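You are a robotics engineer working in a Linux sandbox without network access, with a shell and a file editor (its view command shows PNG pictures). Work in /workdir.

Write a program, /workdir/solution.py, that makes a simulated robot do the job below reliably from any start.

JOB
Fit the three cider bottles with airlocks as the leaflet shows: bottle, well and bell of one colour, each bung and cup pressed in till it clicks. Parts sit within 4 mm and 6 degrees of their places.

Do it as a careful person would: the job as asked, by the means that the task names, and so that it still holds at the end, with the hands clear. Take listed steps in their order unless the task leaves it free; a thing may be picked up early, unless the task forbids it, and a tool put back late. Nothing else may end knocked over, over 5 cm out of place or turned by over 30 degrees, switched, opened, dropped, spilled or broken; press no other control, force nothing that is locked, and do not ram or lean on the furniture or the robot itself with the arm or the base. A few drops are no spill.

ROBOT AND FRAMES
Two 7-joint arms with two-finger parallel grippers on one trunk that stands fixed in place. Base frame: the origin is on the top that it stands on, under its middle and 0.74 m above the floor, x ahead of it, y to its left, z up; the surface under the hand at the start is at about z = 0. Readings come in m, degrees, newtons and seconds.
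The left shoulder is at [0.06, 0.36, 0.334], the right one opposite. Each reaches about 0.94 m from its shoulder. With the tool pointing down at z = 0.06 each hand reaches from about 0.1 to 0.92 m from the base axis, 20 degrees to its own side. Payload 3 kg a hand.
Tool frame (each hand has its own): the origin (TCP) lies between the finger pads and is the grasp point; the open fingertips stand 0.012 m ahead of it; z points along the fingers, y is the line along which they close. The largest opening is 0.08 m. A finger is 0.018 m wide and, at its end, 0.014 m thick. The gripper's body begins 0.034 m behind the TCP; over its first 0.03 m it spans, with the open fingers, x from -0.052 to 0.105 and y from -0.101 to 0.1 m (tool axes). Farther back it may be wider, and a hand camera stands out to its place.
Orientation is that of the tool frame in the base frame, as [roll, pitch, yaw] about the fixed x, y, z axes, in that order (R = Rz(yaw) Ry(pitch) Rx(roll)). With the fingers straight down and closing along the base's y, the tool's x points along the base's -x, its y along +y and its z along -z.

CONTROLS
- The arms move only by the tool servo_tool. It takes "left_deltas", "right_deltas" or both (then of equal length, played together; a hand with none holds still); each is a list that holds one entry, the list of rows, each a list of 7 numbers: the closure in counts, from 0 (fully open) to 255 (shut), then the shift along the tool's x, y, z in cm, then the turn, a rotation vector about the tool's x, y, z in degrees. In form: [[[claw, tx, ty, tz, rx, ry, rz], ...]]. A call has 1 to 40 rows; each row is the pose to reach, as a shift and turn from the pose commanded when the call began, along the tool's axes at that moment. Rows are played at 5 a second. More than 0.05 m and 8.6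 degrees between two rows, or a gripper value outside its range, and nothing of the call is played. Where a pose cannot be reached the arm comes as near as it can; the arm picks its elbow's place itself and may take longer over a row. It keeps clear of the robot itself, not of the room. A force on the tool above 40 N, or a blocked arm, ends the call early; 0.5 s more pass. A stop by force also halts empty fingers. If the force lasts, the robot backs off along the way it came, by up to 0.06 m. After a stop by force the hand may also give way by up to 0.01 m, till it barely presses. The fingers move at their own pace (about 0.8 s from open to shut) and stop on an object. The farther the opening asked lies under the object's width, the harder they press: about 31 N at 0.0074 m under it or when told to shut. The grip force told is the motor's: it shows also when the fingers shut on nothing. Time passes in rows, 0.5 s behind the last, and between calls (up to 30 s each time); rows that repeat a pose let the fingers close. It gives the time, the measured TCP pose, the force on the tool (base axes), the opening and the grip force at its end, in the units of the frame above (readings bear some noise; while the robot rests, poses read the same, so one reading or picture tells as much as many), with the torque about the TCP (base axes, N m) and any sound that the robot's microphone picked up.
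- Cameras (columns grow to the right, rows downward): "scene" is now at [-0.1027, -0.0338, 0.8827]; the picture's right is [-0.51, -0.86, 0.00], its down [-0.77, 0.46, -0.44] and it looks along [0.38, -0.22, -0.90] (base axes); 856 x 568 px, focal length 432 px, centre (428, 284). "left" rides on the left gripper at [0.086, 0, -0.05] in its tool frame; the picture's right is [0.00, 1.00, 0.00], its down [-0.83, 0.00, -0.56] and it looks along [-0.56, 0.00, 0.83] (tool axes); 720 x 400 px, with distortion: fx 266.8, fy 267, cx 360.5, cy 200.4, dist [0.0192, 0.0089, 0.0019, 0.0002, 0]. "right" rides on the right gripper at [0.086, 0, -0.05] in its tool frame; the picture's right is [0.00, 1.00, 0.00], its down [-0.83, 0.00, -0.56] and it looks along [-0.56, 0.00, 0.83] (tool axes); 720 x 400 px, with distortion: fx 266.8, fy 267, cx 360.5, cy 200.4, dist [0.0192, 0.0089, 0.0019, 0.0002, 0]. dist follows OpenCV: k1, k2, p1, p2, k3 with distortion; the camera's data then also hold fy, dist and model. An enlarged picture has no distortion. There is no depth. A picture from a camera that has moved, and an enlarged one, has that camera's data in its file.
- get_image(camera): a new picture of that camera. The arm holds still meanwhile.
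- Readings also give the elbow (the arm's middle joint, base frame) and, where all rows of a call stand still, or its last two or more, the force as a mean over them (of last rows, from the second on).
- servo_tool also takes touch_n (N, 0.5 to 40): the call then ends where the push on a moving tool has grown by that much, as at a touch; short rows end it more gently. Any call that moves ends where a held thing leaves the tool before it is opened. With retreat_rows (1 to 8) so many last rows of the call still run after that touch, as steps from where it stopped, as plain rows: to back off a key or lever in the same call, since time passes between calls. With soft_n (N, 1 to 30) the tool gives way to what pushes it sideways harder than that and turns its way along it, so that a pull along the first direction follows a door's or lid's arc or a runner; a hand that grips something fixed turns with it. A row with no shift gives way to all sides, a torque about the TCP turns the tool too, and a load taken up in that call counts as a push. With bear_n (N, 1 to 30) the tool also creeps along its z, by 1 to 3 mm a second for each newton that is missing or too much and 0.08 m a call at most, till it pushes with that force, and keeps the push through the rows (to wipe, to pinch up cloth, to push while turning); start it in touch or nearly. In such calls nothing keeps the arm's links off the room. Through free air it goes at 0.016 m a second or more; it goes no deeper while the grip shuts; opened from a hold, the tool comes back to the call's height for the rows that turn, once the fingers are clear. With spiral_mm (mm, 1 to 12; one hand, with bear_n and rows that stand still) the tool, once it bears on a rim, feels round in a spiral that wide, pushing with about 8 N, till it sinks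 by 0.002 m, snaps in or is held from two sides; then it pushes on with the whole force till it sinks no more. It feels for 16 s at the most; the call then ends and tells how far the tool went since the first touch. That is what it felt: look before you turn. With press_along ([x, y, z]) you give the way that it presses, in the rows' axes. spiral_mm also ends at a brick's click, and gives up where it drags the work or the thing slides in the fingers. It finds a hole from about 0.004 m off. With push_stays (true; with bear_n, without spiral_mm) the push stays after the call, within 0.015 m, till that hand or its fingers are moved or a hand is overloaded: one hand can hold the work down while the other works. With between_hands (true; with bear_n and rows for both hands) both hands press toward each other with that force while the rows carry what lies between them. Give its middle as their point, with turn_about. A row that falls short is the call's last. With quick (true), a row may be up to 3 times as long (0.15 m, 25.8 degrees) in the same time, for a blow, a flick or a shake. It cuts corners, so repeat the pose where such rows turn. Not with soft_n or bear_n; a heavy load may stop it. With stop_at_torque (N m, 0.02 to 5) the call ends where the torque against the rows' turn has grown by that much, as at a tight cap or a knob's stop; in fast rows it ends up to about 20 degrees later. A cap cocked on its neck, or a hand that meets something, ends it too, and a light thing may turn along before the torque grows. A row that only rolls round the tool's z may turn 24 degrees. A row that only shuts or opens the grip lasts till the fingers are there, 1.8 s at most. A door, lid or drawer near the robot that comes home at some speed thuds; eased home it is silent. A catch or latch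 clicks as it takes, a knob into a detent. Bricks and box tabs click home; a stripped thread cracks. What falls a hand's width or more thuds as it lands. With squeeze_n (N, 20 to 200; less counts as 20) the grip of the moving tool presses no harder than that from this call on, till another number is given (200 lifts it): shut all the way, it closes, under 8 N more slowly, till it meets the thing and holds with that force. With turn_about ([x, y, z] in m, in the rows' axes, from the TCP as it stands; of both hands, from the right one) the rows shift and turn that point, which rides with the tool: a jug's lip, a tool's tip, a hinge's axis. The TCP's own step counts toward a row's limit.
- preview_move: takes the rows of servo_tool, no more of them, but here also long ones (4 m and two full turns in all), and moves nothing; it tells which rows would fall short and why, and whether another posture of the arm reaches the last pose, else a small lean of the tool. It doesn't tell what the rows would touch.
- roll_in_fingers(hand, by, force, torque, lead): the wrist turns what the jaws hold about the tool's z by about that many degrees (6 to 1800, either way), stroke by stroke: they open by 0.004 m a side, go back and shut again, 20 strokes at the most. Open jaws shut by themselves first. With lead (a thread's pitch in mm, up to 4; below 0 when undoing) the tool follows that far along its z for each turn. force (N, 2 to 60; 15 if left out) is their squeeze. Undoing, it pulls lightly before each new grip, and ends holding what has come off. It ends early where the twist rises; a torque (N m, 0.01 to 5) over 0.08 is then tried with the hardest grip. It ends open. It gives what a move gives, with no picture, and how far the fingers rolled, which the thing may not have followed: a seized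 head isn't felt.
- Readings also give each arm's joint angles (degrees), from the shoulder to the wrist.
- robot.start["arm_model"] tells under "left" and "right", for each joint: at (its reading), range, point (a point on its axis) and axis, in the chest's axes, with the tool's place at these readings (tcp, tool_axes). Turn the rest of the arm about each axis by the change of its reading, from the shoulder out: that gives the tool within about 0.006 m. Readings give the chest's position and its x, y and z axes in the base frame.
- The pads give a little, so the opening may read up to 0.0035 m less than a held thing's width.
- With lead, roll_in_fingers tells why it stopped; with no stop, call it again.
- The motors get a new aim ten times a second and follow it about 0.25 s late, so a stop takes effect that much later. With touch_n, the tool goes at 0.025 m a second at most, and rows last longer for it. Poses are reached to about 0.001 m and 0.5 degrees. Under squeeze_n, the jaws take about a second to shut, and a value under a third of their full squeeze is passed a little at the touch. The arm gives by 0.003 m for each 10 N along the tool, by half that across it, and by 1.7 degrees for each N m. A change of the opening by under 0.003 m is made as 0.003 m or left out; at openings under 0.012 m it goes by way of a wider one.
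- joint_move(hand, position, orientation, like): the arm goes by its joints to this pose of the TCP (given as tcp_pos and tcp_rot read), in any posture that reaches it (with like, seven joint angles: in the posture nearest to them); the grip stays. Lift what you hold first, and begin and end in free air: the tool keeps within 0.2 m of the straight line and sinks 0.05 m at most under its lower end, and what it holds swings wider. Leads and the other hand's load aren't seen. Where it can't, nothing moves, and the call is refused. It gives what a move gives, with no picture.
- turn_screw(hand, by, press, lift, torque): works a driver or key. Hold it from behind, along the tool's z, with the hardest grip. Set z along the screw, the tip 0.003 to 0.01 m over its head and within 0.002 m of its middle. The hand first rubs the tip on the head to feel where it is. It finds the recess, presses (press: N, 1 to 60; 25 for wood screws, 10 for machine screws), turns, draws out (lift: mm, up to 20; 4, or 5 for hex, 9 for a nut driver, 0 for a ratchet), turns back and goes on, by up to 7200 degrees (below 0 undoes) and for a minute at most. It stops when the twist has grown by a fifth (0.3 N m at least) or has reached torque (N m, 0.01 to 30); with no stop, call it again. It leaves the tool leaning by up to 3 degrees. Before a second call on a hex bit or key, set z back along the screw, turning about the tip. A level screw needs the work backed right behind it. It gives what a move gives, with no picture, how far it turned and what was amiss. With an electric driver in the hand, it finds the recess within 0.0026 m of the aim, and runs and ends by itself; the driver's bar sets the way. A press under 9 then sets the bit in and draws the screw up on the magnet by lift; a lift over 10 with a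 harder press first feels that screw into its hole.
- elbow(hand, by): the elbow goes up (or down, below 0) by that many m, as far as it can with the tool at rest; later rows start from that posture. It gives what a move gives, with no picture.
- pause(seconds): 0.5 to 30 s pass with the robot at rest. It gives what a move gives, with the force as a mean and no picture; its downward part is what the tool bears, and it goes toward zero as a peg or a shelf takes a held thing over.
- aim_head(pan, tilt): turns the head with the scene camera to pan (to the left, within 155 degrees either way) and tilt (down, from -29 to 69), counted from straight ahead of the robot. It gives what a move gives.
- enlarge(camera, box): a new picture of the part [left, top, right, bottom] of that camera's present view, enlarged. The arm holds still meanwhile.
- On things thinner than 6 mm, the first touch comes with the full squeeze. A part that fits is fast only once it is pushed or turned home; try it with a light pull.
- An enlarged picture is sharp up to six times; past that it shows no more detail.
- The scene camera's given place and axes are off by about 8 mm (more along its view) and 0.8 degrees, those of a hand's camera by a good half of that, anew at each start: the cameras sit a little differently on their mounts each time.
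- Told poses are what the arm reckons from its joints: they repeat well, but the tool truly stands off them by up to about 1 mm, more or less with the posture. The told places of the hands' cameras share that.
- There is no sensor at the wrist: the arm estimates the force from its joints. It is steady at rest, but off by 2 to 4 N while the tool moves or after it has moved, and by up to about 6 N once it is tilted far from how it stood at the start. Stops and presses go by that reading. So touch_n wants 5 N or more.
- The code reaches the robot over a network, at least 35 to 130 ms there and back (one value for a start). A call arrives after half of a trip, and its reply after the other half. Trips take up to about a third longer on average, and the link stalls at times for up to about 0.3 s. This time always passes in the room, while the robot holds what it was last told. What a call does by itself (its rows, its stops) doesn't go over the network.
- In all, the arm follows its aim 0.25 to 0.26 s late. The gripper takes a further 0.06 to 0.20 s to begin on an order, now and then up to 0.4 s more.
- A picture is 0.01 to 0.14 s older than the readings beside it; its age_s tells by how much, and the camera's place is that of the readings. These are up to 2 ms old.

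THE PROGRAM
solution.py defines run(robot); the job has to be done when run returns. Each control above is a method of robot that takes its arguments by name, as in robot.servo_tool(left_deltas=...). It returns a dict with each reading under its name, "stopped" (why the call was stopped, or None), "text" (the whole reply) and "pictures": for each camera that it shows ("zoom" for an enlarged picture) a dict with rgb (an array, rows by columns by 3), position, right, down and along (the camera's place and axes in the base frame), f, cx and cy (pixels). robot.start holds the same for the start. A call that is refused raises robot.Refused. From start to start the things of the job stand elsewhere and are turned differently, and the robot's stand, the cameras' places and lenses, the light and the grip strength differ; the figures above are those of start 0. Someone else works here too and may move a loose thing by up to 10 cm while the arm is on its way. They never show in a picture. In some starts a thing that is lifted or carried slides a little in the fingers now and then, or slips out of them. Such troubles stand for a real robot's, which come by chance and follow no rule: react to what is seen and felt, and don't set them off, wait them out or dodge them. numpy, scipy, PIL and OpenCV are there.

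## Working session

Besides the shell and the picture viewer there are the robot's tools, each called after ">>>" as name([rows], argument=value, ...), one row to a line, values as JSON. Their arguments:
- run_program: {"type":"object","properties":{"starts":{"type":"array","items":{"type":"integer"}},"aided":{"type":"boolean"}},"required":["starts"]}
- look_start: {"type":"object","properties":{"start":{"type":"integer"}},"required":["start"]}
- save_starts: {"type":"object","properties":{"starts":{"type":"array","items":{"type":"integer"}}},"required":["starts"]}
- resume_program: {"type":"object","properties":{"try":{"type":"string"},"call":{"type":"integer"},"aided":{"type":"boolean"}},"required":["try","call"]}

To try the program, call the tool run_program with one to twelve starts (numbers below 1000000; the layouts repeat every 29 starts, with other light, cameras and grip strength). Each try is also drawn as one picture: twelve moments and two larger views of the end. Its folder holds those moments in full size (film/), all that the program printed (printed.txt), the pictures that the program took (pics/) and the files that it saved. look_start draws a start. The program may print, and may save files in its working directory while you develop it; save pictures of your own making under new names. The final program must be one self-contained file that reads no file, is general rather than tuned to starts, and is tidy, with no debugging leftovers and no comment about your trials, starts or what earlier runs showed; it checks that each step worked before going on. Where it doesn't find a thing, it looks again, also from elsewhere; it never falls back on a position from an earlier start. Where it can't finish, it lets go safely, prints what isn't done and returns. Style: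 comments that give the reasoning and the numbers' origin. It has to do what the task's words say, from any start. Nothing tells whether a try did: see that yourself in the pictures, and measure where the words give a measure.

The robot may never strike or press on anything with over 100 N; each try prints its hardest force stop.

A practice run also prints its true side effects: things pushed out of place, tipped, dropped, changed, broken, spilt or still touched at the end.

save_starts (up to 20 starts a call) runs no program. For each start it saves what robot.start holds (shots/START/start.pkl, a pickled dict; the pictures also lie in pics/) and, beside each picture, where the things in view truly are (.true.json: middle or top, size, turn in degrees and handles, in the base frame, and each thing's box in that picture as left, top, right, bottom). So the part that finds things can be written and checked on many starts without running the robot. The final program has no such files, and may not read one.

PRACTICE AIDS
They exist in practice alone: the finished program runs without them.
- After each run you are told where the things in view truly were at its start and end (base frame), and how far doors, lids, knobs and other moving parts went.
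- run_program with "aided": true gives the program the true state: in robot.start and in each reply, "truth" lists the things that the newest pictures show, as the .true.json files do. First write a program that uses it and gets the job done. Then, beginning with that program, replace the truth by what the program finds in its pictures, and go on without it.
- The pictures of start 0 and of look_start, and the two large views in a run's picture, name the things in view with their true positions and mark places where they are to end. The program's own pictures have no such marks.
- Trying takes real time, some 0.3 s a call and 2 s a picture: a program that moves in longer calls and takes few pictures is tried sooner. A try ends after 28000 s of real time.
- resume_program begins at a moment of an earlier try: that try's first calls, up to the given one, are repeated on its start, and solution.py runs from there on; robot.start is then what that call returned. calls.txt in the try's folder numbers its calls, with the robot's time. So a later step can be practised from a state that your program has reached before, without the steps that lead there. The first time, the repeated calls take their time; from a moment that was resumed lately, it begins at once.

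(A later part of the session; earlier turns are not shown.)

```bash
cd /workdir; cat src/f_robot.py; sed -n 1,200p src/g_job.py
```

```text
# ---------------------------------------------------------------- one arm
class Trouble(Exception):
    """A step did not go as planned; near is where a part that it lost was last."""
    weight = 1  # how much it counts toward giving up

    def __init__(self, text, near=None):
        super().__init__(text)
        self.near = near


class Impasse(Trouble):
    """A long search has been in vain. Another look may help, but many will not."""
    weight = 5


class Refusal(Trouble):
    """The robot has refused a call, and nothing has moved."""


# The hand camera in tool axes (right, down, along; place), its picture's size and focal length.
CAMERA = pose(np.array([[0, 1, 0], unit([-0.83, 0, -0.56]), unit([-0.56, 0, 0.83])]).T, [0.086, 0, -0.05])
WIDTH, HEIGHT, FOCAL = 720, 400, 267
TOUCH = 8  # N: clear of the 2 to 6 N by which the arm's estimate is off


def euler(R):
    """Roll, pitch and yaw in degrees, in a form that holds with the pitch at 90 degrees too."""
    yaw = math.atan2(R[1, 0], R[0, 0])
    R = turn(UP, -math.degrees(yaw)) @ R
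    return [math.degrees(a) for a in (math.atan2(-R[1, 2], R[1, 1]), math.atan2(-R[2, 0], R[0, 0]), yaw)]


class Arm:
    def __init__(self, robot, side, readings):
        self.robot, self.side, self.readings = robot, side, readings
        self.claw = 0
        self.hold = None  # how the fingers took their part
        self.load = None  # that part, with its pose in tool axes as last measured
        self.clicks = 0  # heard so far
        self.mount = np.eye(4)  # how the camera truly stands off its told pose
        self.grey = np.ones(3, np.float32)  # the tint that grey has in its pictures

    def read(self, name):
        return np.array(self.readings[f"{self.side}_{name}"], float)

    @property
    def T(self):
        return pose(Rotation.from_euler("xyz", self.read("tcp_rot"), degrees=True).as_matrix(), self.read("tcp_pos"))

    @property
    def q(self):
        return self.read("joint angles")

    @property
    def opening(self):
        return float(self.read("gripper_width"))

    @property
    def force(self):
        return self.read("contact_force")

    @property
    def carried(self):
        """The held part, with its pose in the base frame."""
        return self.load.moved(self.T @ self.load.T)

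    @property
    def hand(self):
        return hand_balls(self.opening, self.load)

    @property
    def gripping(self):
        """Whether the fingers press, and not on each other: nothing here is thinner than a cup's stem, 8 mm."""
        return self.opening > 0.004 and self.read("grip_force") > 1.0

    def ask(self, control, **arguments):
        try:
            return getattr(self.robot, control)(**arguments)
        except self.robot.Refused as refusal:
            raise Refusal(f"{control} is refused for the {self.side} arm: {refusal}") from None

    def call(self, control, **arguments):
        """A call that moves the arm. It keeps the readings, and notices clicks and the loss of a held part."""
        reply = self.ask(control, **arguments)
        self.readings.update(reply)
        self.clicks += bool(re.search("^heard.*(snap|click)", reply["text"], re.MULTILINE))
        if self.load and not self.gripping:
            part, self.load = self.carried, None
            raise Trouble(f"the {part} has slipped from the fingers", part.centre)
        return reply

    def rows(self, T, step):
        """servo_tool's rows for a straight line to the pose T; 7 degrees a row is within its limit."""
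        D = np.linalg.inv(self.T) @ T
        shift, twist = D[:3, 3], Rotation.from_matrix(D[:3, :3]).as_rotvec(degrees=True)
        count = min(40, 1 + int(max(np.linalg.norm(shift) / step, np.linalg.norm(twist) / 7)))
        rows = [[self.claw] + (np.r_[shift * 100, twist] * (i + 1) / count).tolist() for i in range(count)]
        return {f"{self.side}_deltas": [rows]}

    def glide(self, T, step=0.025, **options):
        return self.call("servo_tool", **self.rows(T, step), **options)

    def rise(self, height, step=0.015, **options):
        return self.glide(shifted(self.T, height * UP), step, **options)

    def press(self, force, floor):
        """Pushes straight down, step by step, till a click is heard, the push has grown to that force or the
        TCP is at the height floor; then takes the push off. The arm gives by 0.15 mm a newton or more, so a
        step of that size cannot overshoot."""
        top, rest, clicks, sent = self.T[2, 3], self.force[2], self.clicks, 0.0
        while self.clicks == clicks and self.force[2] - rest < force and self.T[2, 3] > floor and sent < 0.03:
            step = np.clip((force + 1 - self.force[2] + rest) * 0.00015, 0.001, 0.003)
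            sent += step
            if self.rise(-step)["stopped"]:
                return
        self.rise(sent - (top - self.T[2, 3]))

    def creep(self, T, touch=TOUCH + 4):
        """A straight move among things: it must be in reach, and must not meet anything. Rows of 3 mm keep
        the push small in the quarter second that a stop takes."""
        if "every row is in reach" not in self.ask("preview_move", **self.rows(T, 0.02))["text"]:
            raise Trouble(f"the {self.side} arm cannot move straight on")
        reply = self.glide(T, 0.003, touch_n=touch)
        if np.linalg.norm(self.T[:3, 3] - T[:3, 3]) > 0.003:
            raise Trouble(f"the {self.side} hand was held up: {reply['stopped']}")
        return reply

    def stay(self, **options):
        return self.call("servo_tool", **{f"{self.side}_deltas": [[[self.claw] + [0] * 6] * 2]}, **options)

    def grip(self, opening):
        self.claw = int(round(255 * (1 - min(opening, FULL_OPEN) / FULL_OPEN)))
        return self.call("servo_tool", **{f"{self.side}_deltas": [[[self.claw] + [0] * 6]]})

    def dig_in(self, shift):
        """Gets the fingers round a bung that stands only 2 mm out of a well. They fit beside it in the well's
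        middle alone, and no more than 28 mm apart. So their tips feel their way down to the rim, pinch the rubber
        with some 4 N (more would squeeze it out), take it to the middle by the shift, and slide down its sides."""
        self.rise(-0.0045, 0.001, touch_n=6)
        self.rise(0.0003)
        for opening in (0.028, 0.027, 0.026):
            if not self.gripping:
                self.grip(0.036)  # the fingers make no step under 3 mm
                self.grip(opening)
        if self.gripping:
            self.rise(0.001)
            self.glide(shifted(self.T, shift), 0.003)
            self.rise(-0.011, 0.001, touch_n=20)

    def close_on(self, hold):
        """Shuts the fingers, and tells whether they have met what they should for that hold."""
        self.grip(0)
        # Rubber gives by a quarter, and a part that is taken by a corner may turn to a narrower width.
        return self.gripping and 0.35 * hold.width < self.opening < hold.width + 0.004

    def swing(self, goal):
        """Moves the joints in a straight line to the goal. joint_move keeps to the posture asked only
        over short ways, hence the steps of at most 18 degrees and 0.12 m."""
        start, done, stride = self.q, 0.0, 1.0
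        way = frames(self.side, np.linspace(start, goal, 12))[:, 6, :3, 3]
        length = max(travel(start, goal) / 18, np.linalg.norm(np.diff(way, axis=0), axis=1).sum() / 0.12, 0.01)
        while done < 1:
            ahead = done + (1 - done) / math.ceil((1 - done) * length / stride)
            q = start + ahead * (goal - start)
            T = frames(self.side, q)[6]
            try:
                reply = self.call("joint_move", hand=self.side, position=T[:3, 3].tolist(),
                                  orientation=euler(T[:3, :3]), like=q.tolist())
            except Refusal:
                if stride > 0.3:
                    stride /= 2
                    continue
                # Over so short a way, a straight line of the tool is much the same.
                reply = self.creep(T)
            elbows = frames(self.side, [q, self.q])[:, 3, :3, 3]
            if reply["stopped"] or np.linalg.norm(elbows[0] - elbows[1]) > 0.08:
                raise Trouble(f"the {self.side} arm did not arrive as planned")
            done = ahead + 1e-9

    def picture(self, box):
        """The part of the hand camera's view in the box; enlarged pictures are free of distortion."""
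        return self.ask("enlarge", camera=self.side, box=[float(v) for v in box])["pictures"]["zoom"]

    def box_round(self, point, radius):
        """The box, of the picture's own shape, that holds a sphere."""
        x, y, z = apply(np.linalg.inv(self.T @ CAMERA), point)
        z = max(z, 0.03)
        half = np.clip(FOCAL * radius * math.hypot(y, z) / z ** 2, HEIGHT / 12, HEIGHT / 2)
        half = np.array([half * WIDTH / HEIGHT, half])
        middle = np.clip([WIDTH / 2 + FOCAL * x / z, HEIGHT / 2 + FOCAL * y / z], half, [WIDTH, HEIGHT] - half)
        return np.r_[middle - half, middle + half]


def looking(eye, target, rolls):
    """Tool poses that show the target from the eye, in the middle of the part of the picture that the
    fingers leave free (10 degrees above its centre). At roll 0 the picture's down is away from the robot."""
    along = unit(np.subtract(target, eye))
    right = unit(np.cross([1.0, 0, 0], along))
    R = np.stack([right, np.cross(along, right), along], 1)
    return np.array([pose(R @ turn(UP, roll) @ turn([1, 0, 0], -10), eye) for roll in rolls]) @ np.linalg.inv(CAMERA)


# ---------------------------------------------------------------- the job
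# Where things may stand while they are not yet seen: bottles anywhere, the leaflet at the far side.
SOLIDS["unseen"] = [at(Prism([(0, 0), (800, 0), (800, 270), (500, 270), (420, 170), (0, 170)], 2400))]
UNSEEN = Thing("unseen", np.eye(4))
WHOLE = (0, 0, WIDTH, HEIGHT)
PRESS = 30  # N: more than the 25 N that a push fit may need, less than the 40 N at which the robot stops
# This near its seat, a part has found its hole: a push fit is then 6 mm in, a bottle 18 mm.
ENTERED = {"bottle": 0.012, "bung": 0.009, "cup": 0.009, "bell": 0.005}
AWKWARD = 7.0  # a move that costs more than this is made in two, by way of a free spot, if that can be done
DESPERATE = 12.0  # a move that costs this much is so cramped, or has failed so often, that a push may do better
# How a part may have shifted in the fingers: along the tool's x and z (m), and about its y (degrees).
SLIPS = ([(0.006 * math.cos(a), 0.006 * math.sin(a), 0) for a in np.arange(8) * math.pi / 4]
         + [(0.012, 0, 0), (-0.012, 0, 0), (0, 0.012, 0)] + [(0, 0, a) for a in (-40, -25, -12, 12, 25, 40)])


class Job:
    def __init__(self, robot):
        readings = dict(robot.start)
        self.robot, self.table = robot, None
        self.arms = {side: Arm(robot, side, readings) for side in SIDES}
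        self.active = self.arms["left"]
        self.failed = {side: [] for side in SIDES}  # tool poses that have gone wrong
        self.passed = []  # places of parts near the rack that may stay there while the bottles go in

    # ------------------------------------------------------------ moving about
    def other(self, arm):
        return self.arms[SIDES[1 - SIDES.index(arm.side)]]

    def scope(self, arm):
        other, table = self.other(arm), self.table
        things = table.fixed + table.parts if table else [*FEET, UNSEEN]
        if table and not arm.load:
            things += list(table.suspects().values()) + [UNSEEN] * (table.step == "bottle" and table.lacking())
        return Scope(arm.side, things, Balls(body_balls(other.side, other.q, other.hand)), self.failed[arm.side])

    def scopes(self, table):
        """For planning: each arm's scope with the other one parked."""
        return [Scope(side, table.fixed + table.parts, Balls(body_balls(other, PARKED, hand_balls(FULL_OPEN))),
                      self.failed[side], 0.3 * (side != self.active.side)) for side, other in (SIDES, SIDES[::-1])]

    def go(self, arm, *goals):
        """Takes the arm round the obstacles to the first of the postures to which there is a way, with a
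        bottle that is upright kept so. Returns that posture's number."""
        upright = arm.load.axis if arm.load and arm.load.kind == "bottle" and not arm.carried.toppled else None
        for number, goal in enumerate(goals):
            route = self.scope(arm).route(arm.q, goal, arm.hand, bool(arm.load), upright)
            if route:
                for posture in route:
                    arm.swing(posture)
                return number
        raise Trouble(f"no way is found for the {arm.side} arm")

    def park(self, arm):
        if travel(arm.q, PARKED) > 15:
            self.go(arm, PARKED)

    def use(self, arm):
        """Parks the other arm, so that this one has the table to itself."""
        self.park(self.other(arm))
        self.active = arm

    # ------------------------------------------------------------ looking
    def look(self, arm, box=WHOLE, depth=np.inf):
        """A view with the robot's own body blanked out, as far as that lies within depth of the camera."""
        body = np.concatenate([POST.balls] + [body_balls(a.side, a.q, hand_balls(a.opening))
                                              for a in self.arms.values()])
        near = np.linalg.norm(body[:, :3] - (arm.T @ CAMERA)[:3, 3], axis=1) - body[:, 3] < depth
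        return View(arm.picture(box), arm, body[near])

    def look_at(self, arm, point, radius):
        return self.look(arm, arm.box_round(point, radius), np.linalg.norm(point - (arm.T @ CAMERA)[:3, 3]) + radius)

    def aim_camera(self, arm, eye, target, roll=0, spread=30):
        """Brings the arm's camera to the eye, turned within spread of the roll. Tells whether it could."""
        self.use(arm)
        rolls, scope = roll + np.arange(-spread, spread + 1, 15), self.scope(arm)
        T = looking(eye, target, rolls)
        index, cost, (q,) = scope.reach(T)
        cost = cost + abs(rolls[index] - roll) / spread + travel(q, arm.q) / 150
        cost = cost + shortfall(scope.hand_gap(T, arm.hand)[index], 0.02, 0.04)
        if np.isfinite(cost).any():
            self.go(arm, *q[np.argsort(cost)[:min(3, np.isfinite(cost).sum())]])
        return np.isfinite(cost).any()

    def overlook(self, target, eye):
        """Views of the stretch of table round the target, by whichever arm can bring its camera to the eye."""
        arms = sorted(self.arms.values(), key=lambda a: abs(BASE[a.side][1] - eye[1]) - 0.3 * (a is self.active))
        # Near the wall or the robot, the camera may have to stay back toward the middle and look slantwise.
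        for share, arm in itertools.product((0, 0.3, 0.6), arms):
            if self.aim_camera(arm, eye + [share * (0.35 - eye[0]), 0, 0], target, spread=120):
                return [self.look(arm), self.look_at(arm, target, 0.12)]
        return []

    def survey(self):
        """Finds the rack, sets both cameras by it, and finds everything else."""
        left, right = self.arms.values()
        found = None
        for y in (0.05, 0.3, -0.2):
            if not found and self.aim_camera(left, [0.3, y, 0.58], [0.28, y, 0]):
                views = [self.look(left)]
                left.grey = right.grey = grey_of(views[0])
                found = find_wells(views[0], [0.3, y], (0.25, 0.6))
        if not found:
            raise Trouble("the rack is not to be seen")
        rack, colours = found
        middle = rack.centre
        # From 0.58 m up, two stands for each arm cover the table. Two more, turned a quarter either way above
        # the rack, tell a camera's shift on its mount from its turn.
        for arm, way in ((left, 1), (right, -1)):
            first = len(views)
            for x, y in ((0.24, middle[1] + 0.38 * way), (0.36, middle[1] + 0.13 * way)):
                if self.aim_camera(arm, [x, y, 0.58], [0.28, y, 0]):
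                    views += [self.look(arm, box) for box in (WHOLE, (180, 0, 540, 200), (180, 100, 540, 300))]
                    arm.grey = grey_of(views[first])
            for roll in (-75, 75):
                if self.aim_camera(arm, middle + turn(UP, -roll) @ [0.06, 0, 0.34], middle, roll, 45):
                    views.append(self.look_at(arm, middle, 0.17))
        rack = calibrate(rack, views)
        self.table = Table(rack, colours, *(self.spot_flat(find, rack, views) for find in (find_leaflet, find_board)))
        self.table.search(views, [0.3, middle[1]], (0.32, 0.64))

    def spot_flat(self, find, rack, views):
        """The leaflet or the board. While it is not found, views from other stands are added."""
        for stand in (None, (0.2, 0.0), (0.4, -0.3), (0.4, 0.3)):
            if stand:
                x, y = stand[0], rack.centre[1] + stand[1]
                views += self.overlook(np.array([0.37, y, 0]), np.array([x, y, 0.6]))
            thing, support = find([view for view in views if view.wide], rack)
            if support > 0.42:
                return fit(thing, views, (0.0012, 0.0007), STANDING)[0]
        raise Trouble("the leaflet or the board is not to be seen")

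    def hunt(self, near, twist):
        """Looks for missing parts until they are found: on the seats and near the given place first, then along
        the foot of the leaflet, which hides pale cups from the survey, then over the whole table. Each place
        is seen from two sides, which the twist (degrees) turns from one hunt to the next."""
        table = self.table
        if near is not None:
            self.recount(near)
        places = [] if near is None else [near * [1, 1, 0]]
        places += [apply(table.leaflet.T, [-0.12, y, 0]) for y in (0.1, -0.1)]
        places += [apply(table.rack.T, [x, y, 0]) for xs in ((0.13, -0.1), (0.4,)) for y in (-0.17, -0.5, 0.17, 0.5)
                   for x in xs]
        for place in places:
            if table.missing():
                views = [view for offset in ([0.05, 0.07, 0.42], [0.02, -0.07, 0.46])
                         for view in self.overlook(place, place + turn(UP, twist) @ offset)]
                table.follow(views)
                table.search(views, place, (0.2, 0.3), upset=True)
        self.recount()

    def recount(self, near=None):
        """A part may have dropped onto a seat: onto one near where it was lost or, if it is nowhere else, onto any."""
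        for colour, part in self.table.suspects().items():
            if colour in self.table.suspects() and (near is None or math.dist(near[:2], part.centre[:2]) < 0.06):
                self.table.seated[part.kind, colour] = part
                with contextlib.suppress(Trouble):
                    self.confirm(part.kind, colour)

    def relocate(self, part, views, afresh=False):
        """Finds the part anew in close views, and puts what lies right beside it in its true place. It is
        enough that its lines are still where they were; afresh, other ways to lie are weighed even so."""
        table = self.table
        table.loose.remove(part)
        lines = np.concatenate([np.linspace(view.eye, part.centre, 12) for view in views])
        screens = [thing for thing in table.fixed + table.parts if thing.distance(lines).min() < part.size[0] / 2]
        found, support = refine(part, views, table.fixed, screens)
        shown, whole = (sum(len(Contour(part, view, others).points) for view in views) for others in (screens, ()))
        if shown < 0.35 * whole and not afresh:
            found = part  # so little of it shows from here that the earlier views tell more
        elif afresh or support < TRACKED[part.kind]:
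            guesser = standing if part.kind == "bottle" else guesses
            other, score = table.identify(part.kind, part.colour, views, part.centre, guesser, found)
            if score > SURE[part.kind] and table.admits(other):
                found = other
            elif support < TRACKED[part.kind]:
                raise Trouble(f"the {part} is no longer where it was", part.centre)
        for thing in [*table.loose, table.leaflet, table.board]:
            if thing.distance(found.centre[None])[0] < 0.06:
                leeway = (0.002, 0.002, 0.0002, 0.1, 0.1, 4 if thing.kind in ORDER else 0.5)
                seen, support = fit(thing, views, (0.0015, 0.0007), leeway, [found])
                thing.T = seen.T if support > 0.4 else thing.T
        table.loose.append(found)
        return found

    def held(self, arm, view):
        """Measures how the part sits in the fingers, which squash a bung to their opening. It is taken to be
        about as it was grasped, unless the view bears out a slip clearly better: both a greater share of its
        lines and more of them, since a part that is guessed half out of sight gets a good share cheaply."""
        squash = np.clip((arm.opening + 0.001) / arm.hold.width, 0.75, 1) if arm.load.kind == "bung" else 1
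        to_base = arm.T @ np.diag([1, squash, 1, 1])
        fits = []
        for x, z, degrees in [(0, 0, 0)] + SLIPS:
            guess = arm.load.moved(to_base @ nudged(arm.hold.T, np.array([x, 0, z, 0, math.radians(degrees), 0]), PAD * UP))
            fits.append(fit(guess, [view], (0.002, 0.001, 0.0005), (0.0012, 0.0004, 0.0012, 0.7, 3, 0.7),
                            axes=arm.T[:3, :3]))
        evidence = [len(Contour(part, view).points) * (1.5 * support - 0.5) for part, support in fits]
        palm, least = apply(arm.T, PALM_BALLS[:, :3]), max(fits[0][1] + 0.08, HELD[arm.load.kind])
        slips = [k for k, (part, support) in enumerate(fits) if support > least and evidence[k] > evidence[0] + 15
                 and (part.distance(palm) - PALM_BALLS[:, 3]).min() > -0.003]
```

```bash
cd /workdir; sed -n 200,640p src/g_job.py
```

```text
                 and (part.distance(palm) - PALM_BALLS[:, 3]).min() > -0.003]
        T = np.linalg.inv(to_base) @ fits[max(slips, key=evidence.__getitem__, default=0)][0].T
        arm.load = arm.load.moved(swung(arm.hold.T, T[:3, 2], T[:3, 3]))
        if slips:
            arm.hold = arm.hold._replace(T=arm.load.T)

    def look_in_hand(self, arm, beyond=0.0):
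        """Measures the held part in a view that reaches that far beyond its foot, and returns the view."""
        part = arm.carried
        view = self.look_at(arm, part.centre - part.axis * beyond / 2, (part.size[2] + beyond) / 2 + 0.015)
        self.held(arm, view)
        return view

    # ------------------------------------------------------------ picking up
    def pick(self, arm, part, stance):
        """Closes in on the part, looking at it from three distances, since it may be moved meanwhile."""
        self.use(arm)
        arm.grip(stance.opening)
        self.go(arm, stance.back)
        T, views, entry = stance.T, [], arm.T
        try:
            for back, radius in ((BACK, 0.08), (0.035, 0.05), (0.0, 0.045)):
                if views:
                    arm.creep(shifted(T, -back * T[:3, 2]), TOUCH + 4 * (back > 0))
                views = views[-1:] + [self.look_at(arm, part.centre, radius + part.size[2] / 4)]
                before, part = part, self.relocate(part, views[-1:], afresh=len(views) == 1)
                if len(views) > 1 and np.linalg.norm(part.centre - before.centre) < 0.006:
                    part = self.relocate(part, views)
                T, opening = self.reaim(arm, part, stance.hold, T, 0.004 if back == 0 else 0.02)
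                if back and abs(opening - arm.opening) > 0.004:
                    arm.grip(opening)
            if np.linalg.norm(T[:3, 3] - arm.T[:3, 3]) > 0.0015:
                arm.creep(T, TOUCH)
            seen = part
            if stance.hold.pinch:
                shift = min((self.table.well(colour) - part.centre for colour in COLOURS), key=np.linalg.norm) * [1, 1, 0]
                arm.dig_in(shift)
                part = part.moved(shifted(part.T, shift))
            if not arm.close_on(stance.hold):
                arm.grip(opening)
                raise Trouble(f"the fingers did not close on the {part} as they should")
        except Trouble:
            arm.glide(shifted(arm.T, min((entry[:3, 3] - arm.T[:3, 3]) @ T[:3, 2], 0) * T[:3, 2]))
            raise
        self.table.loose.remove(seen)
        # Along the line in which they close, the pads have set it as planned.
        T = np.linalg.inv(arm.T) @ part.T
        T[1] = stance.hold.T[1]
        arm.hold = stance.hold._replace(T=swung(stance.hold.T, T[:3, 2], T[:3, 3]))
        arm.load = part.moved(arm.hold.T)
        return part

    def reaim(self, arm, part, hold, T, allowed):
        """The grasp, and its opening, that is most like the tool pose T now that the part is seen better."""
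        poses, cost, opening = picking(self.scope(arm).without(part), hold, part, 2)
        turns = np.degrees(Rotation.from_matrix(T[:3, :3].T @ poses[:, :3, :3]).magnitude())
        k = np.argmin(cost + turns / 6)
        if np.linalg.norm(poses[k, :3, 3] - T[:3, 3]) > allowed or turns[k] > 20 or np.isinf(cost[k]):
            raise Trouble(f"the {part} lies otherwise than planned for")
        return poses[k], opening[k]

    # ------------------------------------------------------------ putting down
    def carry(self, arm, goal):
        """Takes the held part to above the goal, in a stance that suits the way it now sits in the fingers."""
        scope, hold = self.scope(arm), arm.hold._replace(T=arm.load.T)
        options = stances(scope, hold, *placing(scope, hold, goal), goal.rise, goal.sweep)
        options = sorted(options, key=lambda option: option.cost + travel(option.above, arm.q) / 250)[:6]
        return options[self.go(arm, *(option.above for option in options))]

    def let_go(self, arm, opening):
        """Opens, and backs the hand off along its fingers. Returns the part as it was left."""
        part, arm.load = arm.carried, None
        arm.grip(opening)
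        arm.glide(shifted(arm.T, -BACK * arm.T[:3, 2]), 0.015)
        return part

    def bring_down(self, arm, goal):
        """Takes the held part to 20 mm over the goal. Returns the stance, and the tool pose that has it there."""
        stance = self.carry(arm, goal)
        self.look_in_hand(arm)
        drop = lowest(arm.carried) - lowest(arm.load.moved(stance.T @ stance.hold.T))
        T = shifted(stance.T, (arm.T[2, 3] - drop - stance.T[2, 3]) * UP)
        arm.creep(shifted(T, 0.02 * UP))
        return stance, T

    def set_down(self, arm, goal):
        stance, T = self.bring_down(arm, goal)
        arm.glide(shifted(T, -0.002 * UP), 0.003, touch_n=TOUCH)
        if arm.T[2, 3] - T[2, 3] > 0.014:
            raise Trouble(f"the {arm.load} meets something before it is down")
        part = self.let_go(arm, stance.opening + 0.006)
        self.table.loose.append(part)
        self.relocate(part, [self.look_at(arm, part.centre, 0.08)], afresh=True)

    def rake(self, arm, move, origin=None):
        """Pushes a part with the shut fingers, or with the held part, which it then puts away; and finds the pushed
        one again. What lies about weighs little, so a push that can be felt means a jam, and ends the sweep."""
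        goal, T = move.goal, move.place.T
        if arm.load:
            T = self.bring_down(arm, goal)[1]
        else:
            self.use(arm)
            arm.grip(0)
            self.go(arm, move.place.above)
        self.failed[arm.side].append(T)  # if another push is needed, it had better be a different one
        self.table.loose.remove(goal.pushed)
        with contextlib.suppress(Trouble):
            arm.creep(T, TOUCH)
            arm.glide(shifted(T, goal.sweep), 0.003, touch_n=TOUCH + 4)
        near = goal.pushed.centre + (arm.T[:3, 3] - T[:3, 3]) * [1, 1, 0]
        arm.rise(T[2, 3] + goal.rise - arm.T[2, 3])
        if arm.load:
            self.put_away(arm, origin)
        self.hunt(near, 0)

    def put_away(self, arm, origin):
        """Frees the hand: the part goes to a free spot, or back to the pose origin."""
        part = arm.carried
        free = self.table.free_spots(part, [arm.side])
        goals = [rest_goal(part, spot, tilts) for tilts in SET_DOWN[part.kind] for spot in free]
        for goal in goals + [Goal(spun(origin), LIFT[part.kind])]:
            try:
                return self.set_down(arm, goal)
            except Trouble:
                if not arm.load:
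                    raise
        # With no way to anywhere, it is lowered where it is till it rests on something.
        for drop in np.diff(np.r_[0:lowest(arm.carried):0.1, lowest(arm.carried)]):
            if arm.rise(-drop, 0.003, touch_n=TOUCH)["stopped"]:
                break
        raise Trouble(f"the {part} had to be left where it was", self.let_go(arm, arm.hold.width + 0.012).centre)

    # ------------------------------------------------------------ fitting
    def line_up(self, arm, colour):
        """Brings the held part to just above its seat and returns the tool pose that seats it; or None if the
        part has turned so far in the fingers that the hand needs another stance. Part and base are
        measured in one picture, so that most of the camera's error drops out."""
        table, kind = self.table, arm.load.kind
        for clear in (0.01, 0.006):
            view = self.look_in_hand(arm, 0.05)
            base = table.seat(kind, colour)[1]
            if base:
                seen, support = table.measure(base.kind, colour, [view], arm.carried)
                table.seated[base.kind, colour] = seen if support > 0.3 else base
            if angle_between(arm.carried.axis, UP) > 8:
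                return None
            T = aligned(arm.T, arm.load.T, table.seat(kind, colour)[0])
            arm.creep(shifted(T, (DEPTHS[kind] + clear) * UP))
        return T

    def enter(self, arm, T):
        """Lowers the held part toward the tool pose T till it bears, and feels round for the hole if it has
        met the rim. Tells whether it is in."""
        height, entered = T[2, 3], ENTERED[arm.load.kind]
        for feel in (False, True):
            if feel:
                arm.stay(bear_n=10, spiral_mm=5, press_along=(arm.T[:3, :3].T @ -UP).tolist())
                T = shifted(arm.T, (height - arm.T[2, 3]) * UP)
            arm.glide(shifted(T, -0.005 * UP), 0.003, touch_n=TOUCH)
            # A touch may be no more than a rub on the way in, which a gentle push overcomes.
            if entered - 0.001 < arm.T[2, 3] - height < 0.018:
                arm.press(11, height + entered - 0.002)
            if arm.T[2, 3] - height < entered:
                return True
        return False

    def seat(self, arm, colour):
        """Fits the held part at the well of that colour, in up to three tries."""
        table, kind, clicks = self.table, arm.load.kind, arm.clicks
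        for _ in range(3):
            stance = self.carry(arm, table.goal(kind, colour))
            hover, T = arm.T[2, 3], self.line_up(arm, colour)
            if T is not None and self.enter(arm, T):
                break
            arm.rise(hover - arm.T[2, 3])
        else:
            self.failed[arm.side].append(stance.T)
            raise Trouble(f"the {arm.load} does not find its hole")
        if kind in PUSH_FITS and arm.clicks == clicks:
            arm.press(PRESS, T[2, 3] - 0.005)
        table.seated[kind, colour] = self.let_go(arm, max(stance.opening, arm.hold.width + 0.012))
        part = table.seated[kind, colour]
        self.confirm(kind, colour, [self.look_at(arm, part.centre, part.radius + 0.02)], arm.clicks > clicks)

    def proud(self, kind, colour, views, clicked=False):
        """By how much a fitted part stands proud of its seat, or None if the views do not show it there. It is
        sought over the seat and where the hand left it. After a click, a fainter picture will do."""
        table = self.table
        seat, left = table.seat(kind, colour)[0][:3, 3], table.seated[kind, colour].T[:3, 3]
        fits = [table.measure(kind, colour, views, foot=[x, y, seat[2] + height]) + (height,)
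                for x, y, _ in (seat, left) for height in np.arange(0, DEPTHS[kind] + 0.001, 0.005)]
        part, support, _ = max(fits, key=lambda found: found[1] + 0.08 * (found[2] == 0))
        if support < (0.3 if clicked else PRESENT[kind]) or part.colour and colour_match(part, views, []) < 0.4:
            return None
        table.seated[kind, colour] = part
        return part.T[2, 3] - seat[2]

    def side_views(self, target, bearing=0):
        """Views of the stacks from the robot's side and slantwise from above, where nothing hides them."""
        for azimuth, (radius, height) in itertools.product((0, 35, -35), ((0.17, 0.17), (0.12, 0.25))):
            eye = target + turn(UP, bearing + azimuth) @ [-radius, 0, height]
            for arm in (self.active, self.other(self.active)):
                if self.aim_camera(arm, eye, target, spread=180):
                    return [self.look_at(arm, target, radius) for radius in (0.16, 0.08)]
        return []

    def sight(self, kind, colour, views, clicked):
        """What proud tells from the views or, while that raises a doubt, from up to three other sides."""
        readings = [self.proud(kind, colour, views, clicked)] if views else []
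        for bearing in (0, 45, -45):
            if not any(proud is not None and proud < 0.003 for proud in readings):
                views = self.side_views(self.table.seated[kind, colour].centre, bearing)
                readings.append(self.proud(kind, colour, views, clicked))
        return min((proud for proud in readings if proud is not None), default=None)

    def confirm(self, kind, colour, views=(), clicked=False):
        """Makes sure by eye that the part sits on its seat. A push fit that has not clicked is pressed from
        above. What still is not home counts as loose again."""
        table, proud, home = self.table, None, False
        try:
            proud = self.sight(kind, colour, views, clicked)
            if proud is not None and kind in PUSH_FITS and not clicked:
                proud, clicked = None, self.press_home(kind, colour)
                proud = self.sight(kind, colour, (), clicked)
            home = proud is not None and proud < (0.002 if kind in PUSH_FITS and not clicked else 0.004)
        finally:
            part = table.seated[kind, colour]
            if not home:
                del table.seated[kind, colour]
                table.loose += [] if proud is None else [part]
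        if not home:
            raise Trouble(f"the {part} does not sit on its seat", part.centre)

    def press_home(self, kind, colour):
        """Presses a part down with the fingertips, 18 mm apart so that they bear on a bung's top as well as
        on a cup's rim. Tells whether it clicked."""
        part, seat = self.table.seated[kind, colour], self.table.seat(kind, colour)[0]
        hold = Hold(pose(turn([0, 1, 0], 180), (part.size[2] + TIP) * UP), 0.018, 0)
        options = []
        for scope in self.scopes(self.table):
            scope = scope.without(part)
            options += [(stance.cost + scope.delay, scope.side, stance)
                        for stance in stances(scope, hold, *picking(scope, hold, part), 0.02)]
        if not options:
            return False
        _, side, stance = min(options, key=lambda option: option[0])
        arm = self.arms[side]
        self.use(arm)
        arm.grip(hold.width)
        self.go(arm, stance.back)
        clicks, floor = arm.clicks, stance.T[2, 3] - (part.T[2, 3] - seat[2, 3]) - 0.004
        arm.creep(shifted(stance.T, 0.012 * UP))
        arm.rise(floor - arm.T[2, 3], 0.003, touch_n=TOUCH)
        arm.press(PRESS, floor)
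        felt = arm.T[2, 3] > floor + 0.0005
        arm.rise(BACK)
        if not felt and arm.clicks == clicks:
            raise Trouble(f"no {kind} is felt on its seat", part.centre)
        return arm.clicks > clicks

    def transfer(self, move, colour=None):
        """Picks a part and fits it at the well of that colour or, with no colour, takes it to the move's goal."""
        arm = self.arms[move.side]
        if move.part is FINGERS:
            return self.rake(arm, move)
        try:
            part = self.pick(arm, move.part, move.pick)
        except Trouble:
            self.failed[arm.side].append(move.pick.T)
            raise
        try:
            arm.rise(LIFT[part.kind])
            self.look_in_hand(arm)
            if colour:
                self.seat(arm, colour)
            elif move.goal.pushed:
                self.rake(arm, move, part.T)
            else:
                self.set_down(arm, move.goal)
        except Trouble:
            if arm.load:
                self.failed[arm.side] += [move.pick.T, move.place.T]
                arm.rise(0.04)
                self.put_away(arm, part.T)
            raise

    # ------------------------------------------------------------ deciding what to do next
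    def direct_move(self, table, part, colours, bound=np.inf):
        """The best move of the part to its seat at one of those wells, and that well's colour."""
        best, grasps = (None, None), Grasps(self.scopes(table), part, HOLDS)
        for colour in [colour for colour in colours if part.colour in (None, colour)]:
            move = grasps.best_move(table.goal(part.kind, colour), bound)
            if move:
                best, bound = (move, colour), move.cost
        return best

    def prospect(self, part, T):
        """What it will cost to seat the part from the pose T when its turn comes."""
        table = self.table.foreseen(part, T)
        colours = [colour for colour in table.vacant(part.kind) if part.colour in (None, colour)]
        move, _ = self.direct_move(table, table.loose[-1], colours[-1:], 2 * AWKWARD)
        return move.cost if move else np.inf

    def move_aside(self, part):
        """The best move of the part to a free spot, from which it can be seated well; and both costs summed."""
        best, bound, grasps = None, np.inf, Grasps(self.scopes(self.table), part, ALL_HOLDS)
        for spot in self.table.free_spots(part):
            for tilts in SET_DOWN[part.kind]:
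                move = grasps.best_move(rest_goal(part, spot, tilts), bound - 1.5)
                if move:
                    cost = move.cost + min(self.prospect(part, move.place.T @ move.place.hold.T), 3 * AWKWARD)
                    if cost < bound:
                        best, bound = move, cost
            if best and bound < best.cost + 3:
                break
        return best, bound

    def make_room(self, part):
        """A move of the neighbour that keeps the hands from the part, or None."""
        table = self.table
        near = sorted((p for p in table.loose if p is not part), key=lambda p: p.distance(part.centre[None])[0])[:4]
        for count in range(len(near) + 1):
            if Grasps(self.scopes(table.without(near[:count])), part, ALL_HOLDS).exist():
                return next((move for move, _ in map(self.move_aside, near[:count][::-1]) if move), None)
        return None

    def raking(self, part):
        """A move that pushes the part to a roomier place, or None. The shut fingers do that if the hand has room;
        else a cup or a bell serves as a stick: a cup's wide mouth keeps a round part before it best."""
        table, scopes, moves = self.table, self.scopes(self.table), []
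        sticks = [Grasps(scopes, stick, HOLDS) for stick in table.loose
                  if stick.kind in ("cup", "bell") and stick is not part]
        for sweep in table.shifts(part) if part.kind != "bottle" or part.toppled else ():
            goal = table.push_goal(FINGERS, 0, part, sweep)
            for scope in scopes if goal else ():
                moves += [Move(stance.cost + scope.delay, scope.side, FINGERS, goal, stance, stance)
                          for stance in stances(scope, SHUT, *placing(scope, SHUT, goal), goal.rise, goal.sweep)[:1]]
            for flip, grasps in itertools.product((180, 0), sticks):
                bound = min([move.cost for move in moves] + [DESPERATE])
                goal = bound > AWKWARD and table.push_goal(grasps.part, flip, part, sweep)
                moves += filter(None, [goal and grasps.best_move(goal, bound)])
            if any(move.cost < AWKWARD for move in moves):
                break
        return min(moves, key=lambda move: move.cost, default=None)

    def clear_rack(self):
        """A move of a part that lies in a well or would be walled in by the bottles, or None."""
        table = self.table
        room = {part: min(table.room(part, colour) for colour in table.vacant("bottle"))
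                for part in table.loose if part.kind != "bottle"}
        for part in sorted(room, key=room.get):
            in_well = table.in_well(part)
            if in_well or all(np.linalg.norm(part.centre - place) > 0.01 for place in self.passed):
                later = np.inf if in_well else self.prospect(part, part.T)
                move, cost = self.move_aside(part) if later > AWKWARD - 2 else (None, np.inf)
                if move and cost - move.cost < later - 2:
                    return move
                move = later > 2 * AWKWARD and self.make_room(part)
                if move:
                    return move
                if in_well:
                    raise self.doubt([part], f"no way is found to take the {part} out of the rack")
                self.passed.append(part.centre)
        return None

    def next_move(self, kind):
        """The move that seats one more part of that kind, and its well's colour; or a move toward that."""
        table = self.table
        move = kind == "bottle" and self.clear_rack()
        if move:
            return move, None
        parts, colours = [p for p in table.loose if p.kind == kind], table.vacant(kind)
        parts = [p for p in parts if p.toppled] or parts  # it may lie in the way of the others
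        # A cup is held from the side, and the middle bottle is best reached while its neighbours are bare.
        if kind == "cup" and table.colours[1] in colours:
            colours = [table.colours[1]]
        best = None, None
        for part in parts:
            found = self.direct_move(table, part, colours, best[0].cost if best[0] else np.inf)
            best = found if found[0] else best
        if best[0] and best[0].cost < AWKWARD:
            return best
        move, cost = min(map(self.move_aside, parts), key=lambda found: found[1])
        if best[0] and not cost < best[0].cost + 2:
            return best
        move = move or next(filter(None, map(self.make_room, parts)), None)
        if not move or move.cost > DESPERATE:
            move = next(filter(None, map(self.raking, parts)), move)
        if not move:
            raise self.doubt(parts, f"no way is found to take a {kind}")
        return move, None

    def doubt(self, parts, text):
        """The parts may have been seen wrongly: forgets them, so that they are looked for anew."""
        self.table.loose = [part for part in self.table.loose if part not in parts]
        return Impasse(text, parts[0].centre)

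    def inspect(self):
        """Looks over the finished stacks. A bell is the one part that a knock could have taken off its seat."""
        table = self.table
        views = self.side_views(table.seat("bell", table.colours[1])[0][:3, 3])[:1]
        for colour in COLOURS:
            self.confirm("bell", colour, views)

    def work(self):
        """Goes through the leaflet's steps. Each mishap is met by looking and planning anew, and the number
        of moves is bounded at several times the twelve that the job takes."""
        near, sought, troubles = None, [], 0
        for _ in range(60):
            try:
                if not self.table:
                    self.survey()
                table = self.table
                if not table.step:
                    return self.inspect()
                if table.missing() != sought or table.lacking():
                    self.hunt(near, 50 * troubles)
                    sought = table.missing()
                if table.lacking():
                    raise Impasse(f"a {table.step} is not to be found", near)
                if table.step:
                    self.transfer(*self.next_move(table.step))
            except Trouble as trouble:
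                print(f"Trying anew: {trouble}.")
                near, troubles = trouble.near, troubles + trouble.weight
                if troubles > 25:
                    break
        return None

    def run(self):
        self.work()
        for arm in (self.active, self.other(self.active)):
            try:
                self.park(arm)
            except Trouble as trouble:
                print(f"Not parked: {trouble}.")
        undone = [f"{kind} at the {colour} well" for kind in ORDER for colour in COLOURS
                  if not self.table or colour in self.table.vacant(kind)]
        print(f"Not done: {', '.join(undone)}." if undone else "All three bottles are fitted with their airlocks.")
```

```bash
cd /workdir; sed -n 215,494p src/e_search.py
```

```text
    """Fits a part freely, and again as it would rest on the table or the wood. The pictures tell height and
    tilt less well than that, so the second fit is taken unless they clearly speak against it."""
    if part.kind == "bottle" and not part.toppled:
        return fit(part, views, (0.002, 0.001, 0.0007), STANDING, others)
    free, support = fit(part, views, (0.002, 0.0012, 0.0007), (0.005, 0.005, 0.005, 15, 15, 15), others)
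    tilt = angle_between(UP, free.axis)
    rest = tilted(free, min(RESTS[part.kind], key=lambda t: abs(t - tilt)))
    under = [thing.kind for thing in things if thing.distance(rest.centre[None] * [1, 1, 0] + 0.007 * UP)[0] < 0]
    drop = (RACK_TOP if "rack" in under else BOARD_TOP if "board" in under else 0) - lowest(rest)
    if angle_between(rest.axis, free.axis) < 22 and abs(drop) < 0.012:
        rest, rest_support = fit(rest.moved(shifted(rest.T, drop * UP)), views, (0.002, 0.0012, 0.0007),
                                 (0.005, 0.005, 0.0003, 0.2, 0.2, 15), others)
        if rest_support > 0.95 * support:
            return rest, max(support, rest_support)
    return free, support


def standing(bottle, views, spot, hiders):
    """The one guess for a bottle that stands at the spot."""
    return [fit(bottle, views, (0.008, 0.004), STANDING)[0]]


def fallen(bottle, views, spot, hiders):
    """The few likeliest ways in which a bottle may lie, or lean on something, at a spot of its colour. That may
    be anywhere along its body, as the cider can have the colour of the label."""
    found = []
    for R, height in itertools.product(TURNS[(AXES[:, 2] < 0.9) & (AXES[:, 2] > -0.4)], (0.025, 0.05, 0.075, 0.1)):
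        guess = bottle.moved(pose(R, spot - height * R[:, 2]))
        guess = guess.moved(shifted(guess.T, (0.004 - lowest(guess)) * UP))
        guess = fit(guess, views[:2], (0.006, 0.003), (0.01, 0.01, 0.004, 8, 8, 8))[0]
        if guess.toppled and lowest(guess) > -0.01:
            found.append(fit(guess, views[:2], (0.0015,), (0.004, 0.004, 0.004, 3, 3, 3)))
    return [guess for guess, _ in sorted(found, key=lambda f: -f[1])[:6]]


def steady(part, things):
    """Whether the part could stay as it is: its weight lies over the points at which it touches the table or the
    things. The bounds allow for the 3 to 8 mm by which a fit from afar may be off."""
    skin = apply(part.T, SKINS[part.kind])
    gap = np.min([skin[:, 2]] + [thing.distance(skin) for thing in things
                                 if thing.distance(part.centre[None])[0] < part.radius + 0.01], 0)
    if abs(gap.min()) > 0.009:
        return False
    support = cv2.convexHull(np.float32(1000 * skin[gap < max(gap.min(), 0) + 0.004, :2]))
    return cv2.pointPolygonTest(support, (1000 * skin.mean(0)[:2]).tolist(), True) > -6


def colour_match(part, views, hiders):
    """How well the part accounts for the colours in the views, from 0 to 1."""
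    if part.kind == "bottle":
        return np.clip(4 * label_at(part.colour, views, apply(part.T, [LABEL * UP]), part.axis)[0], 0, 1)
    return max(silhouette_scores(part, part.T[None, :3, :3], part.centre[None, None], views, hiders)[0, 0], 0) ** 0.5


def clash(a, b):
    """Whether two parts claim the same room."""
    cores = [apply(p.T, np.outer(np.linspace(0.3, 0.85, 5) * p.size[2], UP)) for p in (a, b)]
    return cdist(*cores).min() < 0.3 * (a.size[0] + b.size[0])


EDGES = np.array([0.53, 0.68])  # how far the table reaches from the rack, along x and y
PARTS = [(kind, colour) for kind in ("bottle", "bell") for colour in COLOURS] + [("bung", None), ("cup", None)] * 3
# Scores that count as a find: about midway between what a part gets and what its look-alikes do.
SURE = {"bottle": 0.47, "bell": 0.3, "bung": 0.3, "cup": 0.2}

# The share of its lines that a close view bears out while a part is still in its place.
TRACKED = {"bottle": 0.45, "bell": 0.45, "bung": 0.45, "cup": 0.4}
# The share of a held part's lines that a good fit finds; the glass and the clear plastic show fewer.
HELD = {"bottle": 0.5, "bell": 0.5, "bung": 0.5, "cup": 0.35}
# The share that tells a part on its seat from what the stack's other lines give by chance.
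PRESENT = {"bottle": 0.42, "bell": 0.55, "bung": 0.55, "cup": 0.55}


class Table:
    """What is known of the things on the table."""

    def __init__(self, rack, colours, leaflet, board):
        self.rack, self.colours, self.fixed = rack, colours, [rack, leaflet, board, *FEET]
        self.loose = []
        self.seated = {}  # by kind and by the colour of the well

    @property
    def leaflet(self):
        return self.fixed[1]

    @property
    def board(self):
        return self.fixed[2]

    @property
    def parts(self):
        return self.loose + list(self.seated.values())

    def missing(self):
        names = list(PARTS)
        for part in self.parts:
            names.remove((part.kind, part.colour))
        return names

    @property
    def step(self):
        """The kind of part whose turn it is, or None when all are fitted."""
        return next((kind for kind in ORDER if self.vacant(kind)), None)

    def lacking(self):
        """Whether the step cannot go on: none of its parts is in sight, or a bottle may stand unseen in the way."""
        if self.step == "bottle":
            return any(kind == "bottle" for kind, _ in self.missing())
        return self.step and all(part.kind != self.step for part in self.loose)

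    def suspects(self):
        """By the colour of the well: the missing parts of this step, on the seats that they may have dropped onto."""
        kind = self.step
        parts = {colour: Thing(kind, self.seat(kind, colour)[0], None if kind in PUSH_FITS else colour)
                 for colour in (self.vacant(kind) if kind else ())}
        return {colour: part for colour, part in parts.items() if (kind, part.colour) in self.missing()}

    def hiders(self):
        return self.fixed + [part for part in self.parts if part.kind == "bottle"]

    def admits(self, part):
        """Whether there is room for the part where it seems to be. A well can pass for the label of a bottle,
        but that bottle would stand in the wood."""
        skin = apply(part.T, SKINS[part.kind])
        sunk = any((wood.distance(skin) < -0.003).mean() > 0.02 for wood in (self.rack, self.board))
        return not (sunk and part.kind == "bottle") and not any(clash(part, other) for other in self.parts)

    def follow(self, views):
        """The leaflet and the board stand loose, and a falling part may have pushed them."""
        for thing in (self.leaflet, self.board):
            pushed, support = fit(thing, views, (0.01, 0.005, 0.0025, 0.0012), STANDING)
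            if support > max(0.55, fit(thing, views, (0.0012,), STANDING)[1] + 0.2):
                self.fixed[self.fixed.index(thing)] = pushed

    def identify(self, kind, colour, views, spot, guesser, known=None):
        """The part as it most likely lies at the spot, and how well the views bear that out (0 to 1).
        known is how it lay when last seen, which gets the benefit of the doubt."""
        views, hiders, best = best_views(views, spot, 0.03, 4), self.hiders(), (None, 0.0)
        part = Thing(kind, pose(np.eye(3), spot * [1, 1, 0]), colour)
        for guess in guesser(part, views, spot, hiders) + [known] * bool(known) if views else ():
            part, support = refine(guess, views, self.fixed)
            score = support * colour_match(part, views, hiders) * (1.15 if guess is known else 1)
            score *= 1 if steady(part, self.fixed + self.parts) else 0.5
            best = max(best, (part, score), key=lambda found: found[1])
        return best

    def still_there(self, part, views):
        return self.identify(part.kind, part.colour, views, part.centre, lambda *_: [], part)[1] > SURE[part.kind] / 2

    def search(self, views, centre, half, upset=False):
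        """Looks in the views for the missing parts, within half (along x and y) of the centre; with upset, for
        toppled bottles too."""
        wide, sought = [view for view in views if view.wide], []
        while name := next((name for name in self.missing() if name not in sought), None):
            kind, colour = name
            sought.append(name)
            leads = [(spot, standing) for spot in label_spots(colour, wide, centre, half)] if kind == "bottle" else []
            if kind != "bottle" or upset:
                leads += [(spot, fallen if kind == "bottle" else guesses)
                          for spot in spots(kind, colour, wide, centre, half, self.hiders())]
            found = [self.identify(kind, colour, views, *lead) for lead in leads]
            for part, score in sorted(found, key=lambda f: -f[1]):
                if score > SURE[kind] and name in self.missing():
                    # What falls may knock another part away, and come to lie in its place.
                    self.loose = [p for p in self.loose if not clash(part, p) or self.still_there(p, views)]
                    self.loose += [part] * self.admits(part)

    def well(self, colour):
        """The middle of that well's floor."""
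        return apply(self.rack.T, [0, (self.colours.index(colour) - 1) * WELL_PITCH, RACK_TOP])

    def seat(self, kind, colour):
        """The pose that a part of that kind has to take at the well of that colour, and the part under it."""
        if kind == "bottle":
            return pose(np.eye(3), self.well(colour)), None
        under = ORDER[ORDER.index(kind) - 1]
        base = self.seated.get((under, colour)) or Thing(under, self.seat(under, colour)[0])
        # What is home stands upright, at a height that follows from the sizes.
        height = self.seat(under, colour)[0][2, 3] + base.size[2] - DEPTHS[kind]
        return pose(np.eye(3), [*apply(base.T, base.size[2] * UP)[:2], height]), base

    def measure(self, kind, colour, views, held=None, foot=None):
        """Fits a part that is taken to sit on its seat, or to have its foot where given; the other seated parts
        and a held one may hide some of it. A bottle has 2 mm of play in its well, but stands flat there."""
        others = [self.rack] + [p for name, p in self.seated.items() if name != (kind, colour)] + [held] * bool(held)
        part = self.seated[kind, colour]
        leeway = (0.0015, 0.0015, 0.0003, 0.2, 0.2, 1) if kind == "bottle" else (0.0012, 0.0012, 0.001, 0.7, 0.7, 1)
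        foot = [*part.T[:2, 3], self.seat(kind, colour)[0][2, 3]] if foot is None else foot
        return fit(part.moved(pose(np.eye(3), foot)), views, (0.0015, 0.001, 0.0005), leeway, others)

    def vacant(self, kind):
        """The wells at which a part of that kind is still to be fitted."""
        return [colour for colour in COLOURS if (kind, colour) not in self.seated]

    def room(self, part, colour):
        """How far the part lies from where the bottle of that colour is to stand."""
        return Thing("bottle", self.seat("bottle", colour)[0]).distance(apply(part.T, SKINS[part.kind])).min()

    def in_well(self, part):
        return any(self.room(part, colour) < 0.006 for colour in self.vacant("bottle"))

    def without(self, parts):
        table = copy.copy(self)
        table.loose = [part for part in self.loose if part not in parts]
        return table

    def goal(self, kind, colour):
        T, base = self.seat(kind, colour)
        return Goal(spun(T, 15), DEPTHS[kind] + HOVER, base)

    def foreseen(self, part, T):
        """The table as it will be once the steps before the part's are done, with the part at the pose T."""
        step = ORDER.index(part.kind)
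        table = self.without([p for p in self.loose if p is part or ORDER.index(p.kind) < step])
        table.loose.append(part.moved(T))
        table.seated = {(kind, colour): Thing(kind, self.seat(kind, colour)[0])
                        for kind in ORDER[:step] for colour in COLOURS} | self.seated
        return table

    def elbow_room(self, part, points):
        """For the table's edges, each other thing, and each bottle as it is to stand: how far the points lie from
        it, as a share of what a hand needs to take a part there every way."""
        things = self.fixed + self.parts + [Thing("bottle", self.seat("bottle", colour)[0]) for colour in COLOURS]
        edges = (EDGES - np.abs(points - self.rack.centre)[:, :2]).min(1)
        shares = [thing.distance(points) / (0.13 if thing.size[2] > 0.1 else 0.075)
                  for thing in things if thing is not part]
        return np.array([edges / 0.18, POST.distance(points) / 0.13, *shares])

    def shifts(self, part):
        """The ways in which the part can slide along its ground to a roomier place, the best first."""
        skin, found = apply(part.T, SKINS[part.kind][::4]), []
        things = [thing for thing in self.fixed + self.parts + [POST] if thing is not part]
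        least = [min(thing.distance(skin).min(), 0) - 0.002 for thing in things]
        for way in ring_of(90, 48):
            for k in range(1, 12):
                if any(thing.distance(skin + 0.01 * k * way).min() < d for thing, d in zip(things, least)):
                    break
                found += [0.01 * k * way] * (k in (3, 5, 8, 11))
        found = np.array([np.zeros(3)] + found)
        room = self.elbow_room(part, part.centre + found)
        crowding = (np.maximum(1 - room, 0) ** 2).sum(0)
        safe = room[0] >= min(room[0, 0], 1)  # a pushed part may roll on, so never toward a near edge
        return [found[k] for k in np.argsort(crowding) if crowding[k] < crowding[0] - 0.05 and safe[k]]

    def push_goal(self, stick, flip, part, sweep):
        """The goal of holding the stick, upright or turned over by flip (degrees), behind the part and 6 mm over
        its ground, so that it can push the part by the sweep; or None. It keeps as near the middle as it can."""
        way, skin = unit(sweep), apply(part.T, SKINS[part.kind])
        start = 0.016 if stick is FINGERS else 0.008  # one way, the fingers stand 8 mm out of their rod
        behind, sweep = skin.mean(0) + way * (((skin - skin.mean(0)) @ way).min() - start), sweep + way * start
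        things = [thing for thing in self.fixed + self.parts + [POST] if thing not in (stick, part)]
        things = sorted(things + GUARDS * (stick is FINGERS), key=lambda thing: thing.distance(behind[None])[0])[:8]
        for aside in (0, 0.005, -0.005, 0.01, -0.01, 0.015, -0.015):
            poses = []
            for axis in [UP, *ring_of(12, 8), *ring_of(24, 8)]:
                R = pointing(axis) @ turn([1, 0, 0], flip)
                points = SKINS[stick.kind][::4] @ R.T
                end, upper = (points[points[:, 2] < points[:, 2].min() + height] for height in (0.012, np.ptp(skin[:, 2])))
                if (upper @ way).max() > (end @ way).max() + 0.001:
                    continue  # what overhangs the part would pin it down
                foot = behind + aside * np.cross(UP, way) - end.mean(0) - way * ((end - end.mean(0)) @ way).max()
                foot[2] = skin[:, 2].min() + 0.006 - end[:, 2].min()
                path = np.concatenate([points + foot + share * sweep for share in np.linspace(0, 1, 7)])
                if all(thing.distance(path).min() > 0.003 for thing in things):
                    poses += list(spun(pose(R, foot), 15))
            if poses:
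                return Goal(np.array(poses), 0.07, None, sweep, part)
        return None

    def free_spots(self, part, sides=SIDES):
        """Places for those arms to set a part down, the best first: roomy now and once the bottles are in, and
        near the rack. The bounds keep them within the stretch of table that the parts are laid out on, and well
        away from its edges."""
        points = grid([0.32, self.rack.centre[1], 0.03], (0.16, 0.5), 0.01)
        room = self.elbow_room(part, points.reshape(-1, 3)).min(0).reshape(points.shape[:2])
        score = np.minimum(room, 1) - 0.6 * np.linalg.norm(points - self.rack.centre, axis=-1) - 9 * (room < 0.55)
        # An arm reaches 0.92 m with its fingers down, and about 0.75 m whichever way they point.
        found = {spot for side in sides
                 for spot in peaks(score - 9 * (np.linalg.norm(points - BASE[side], axis=-1) > 0.75), 8, 5, -3)}
        return [points[spot] * [1, 1, 0] for spot in sorted(found, key=lambda spot: -score[spot])]
```

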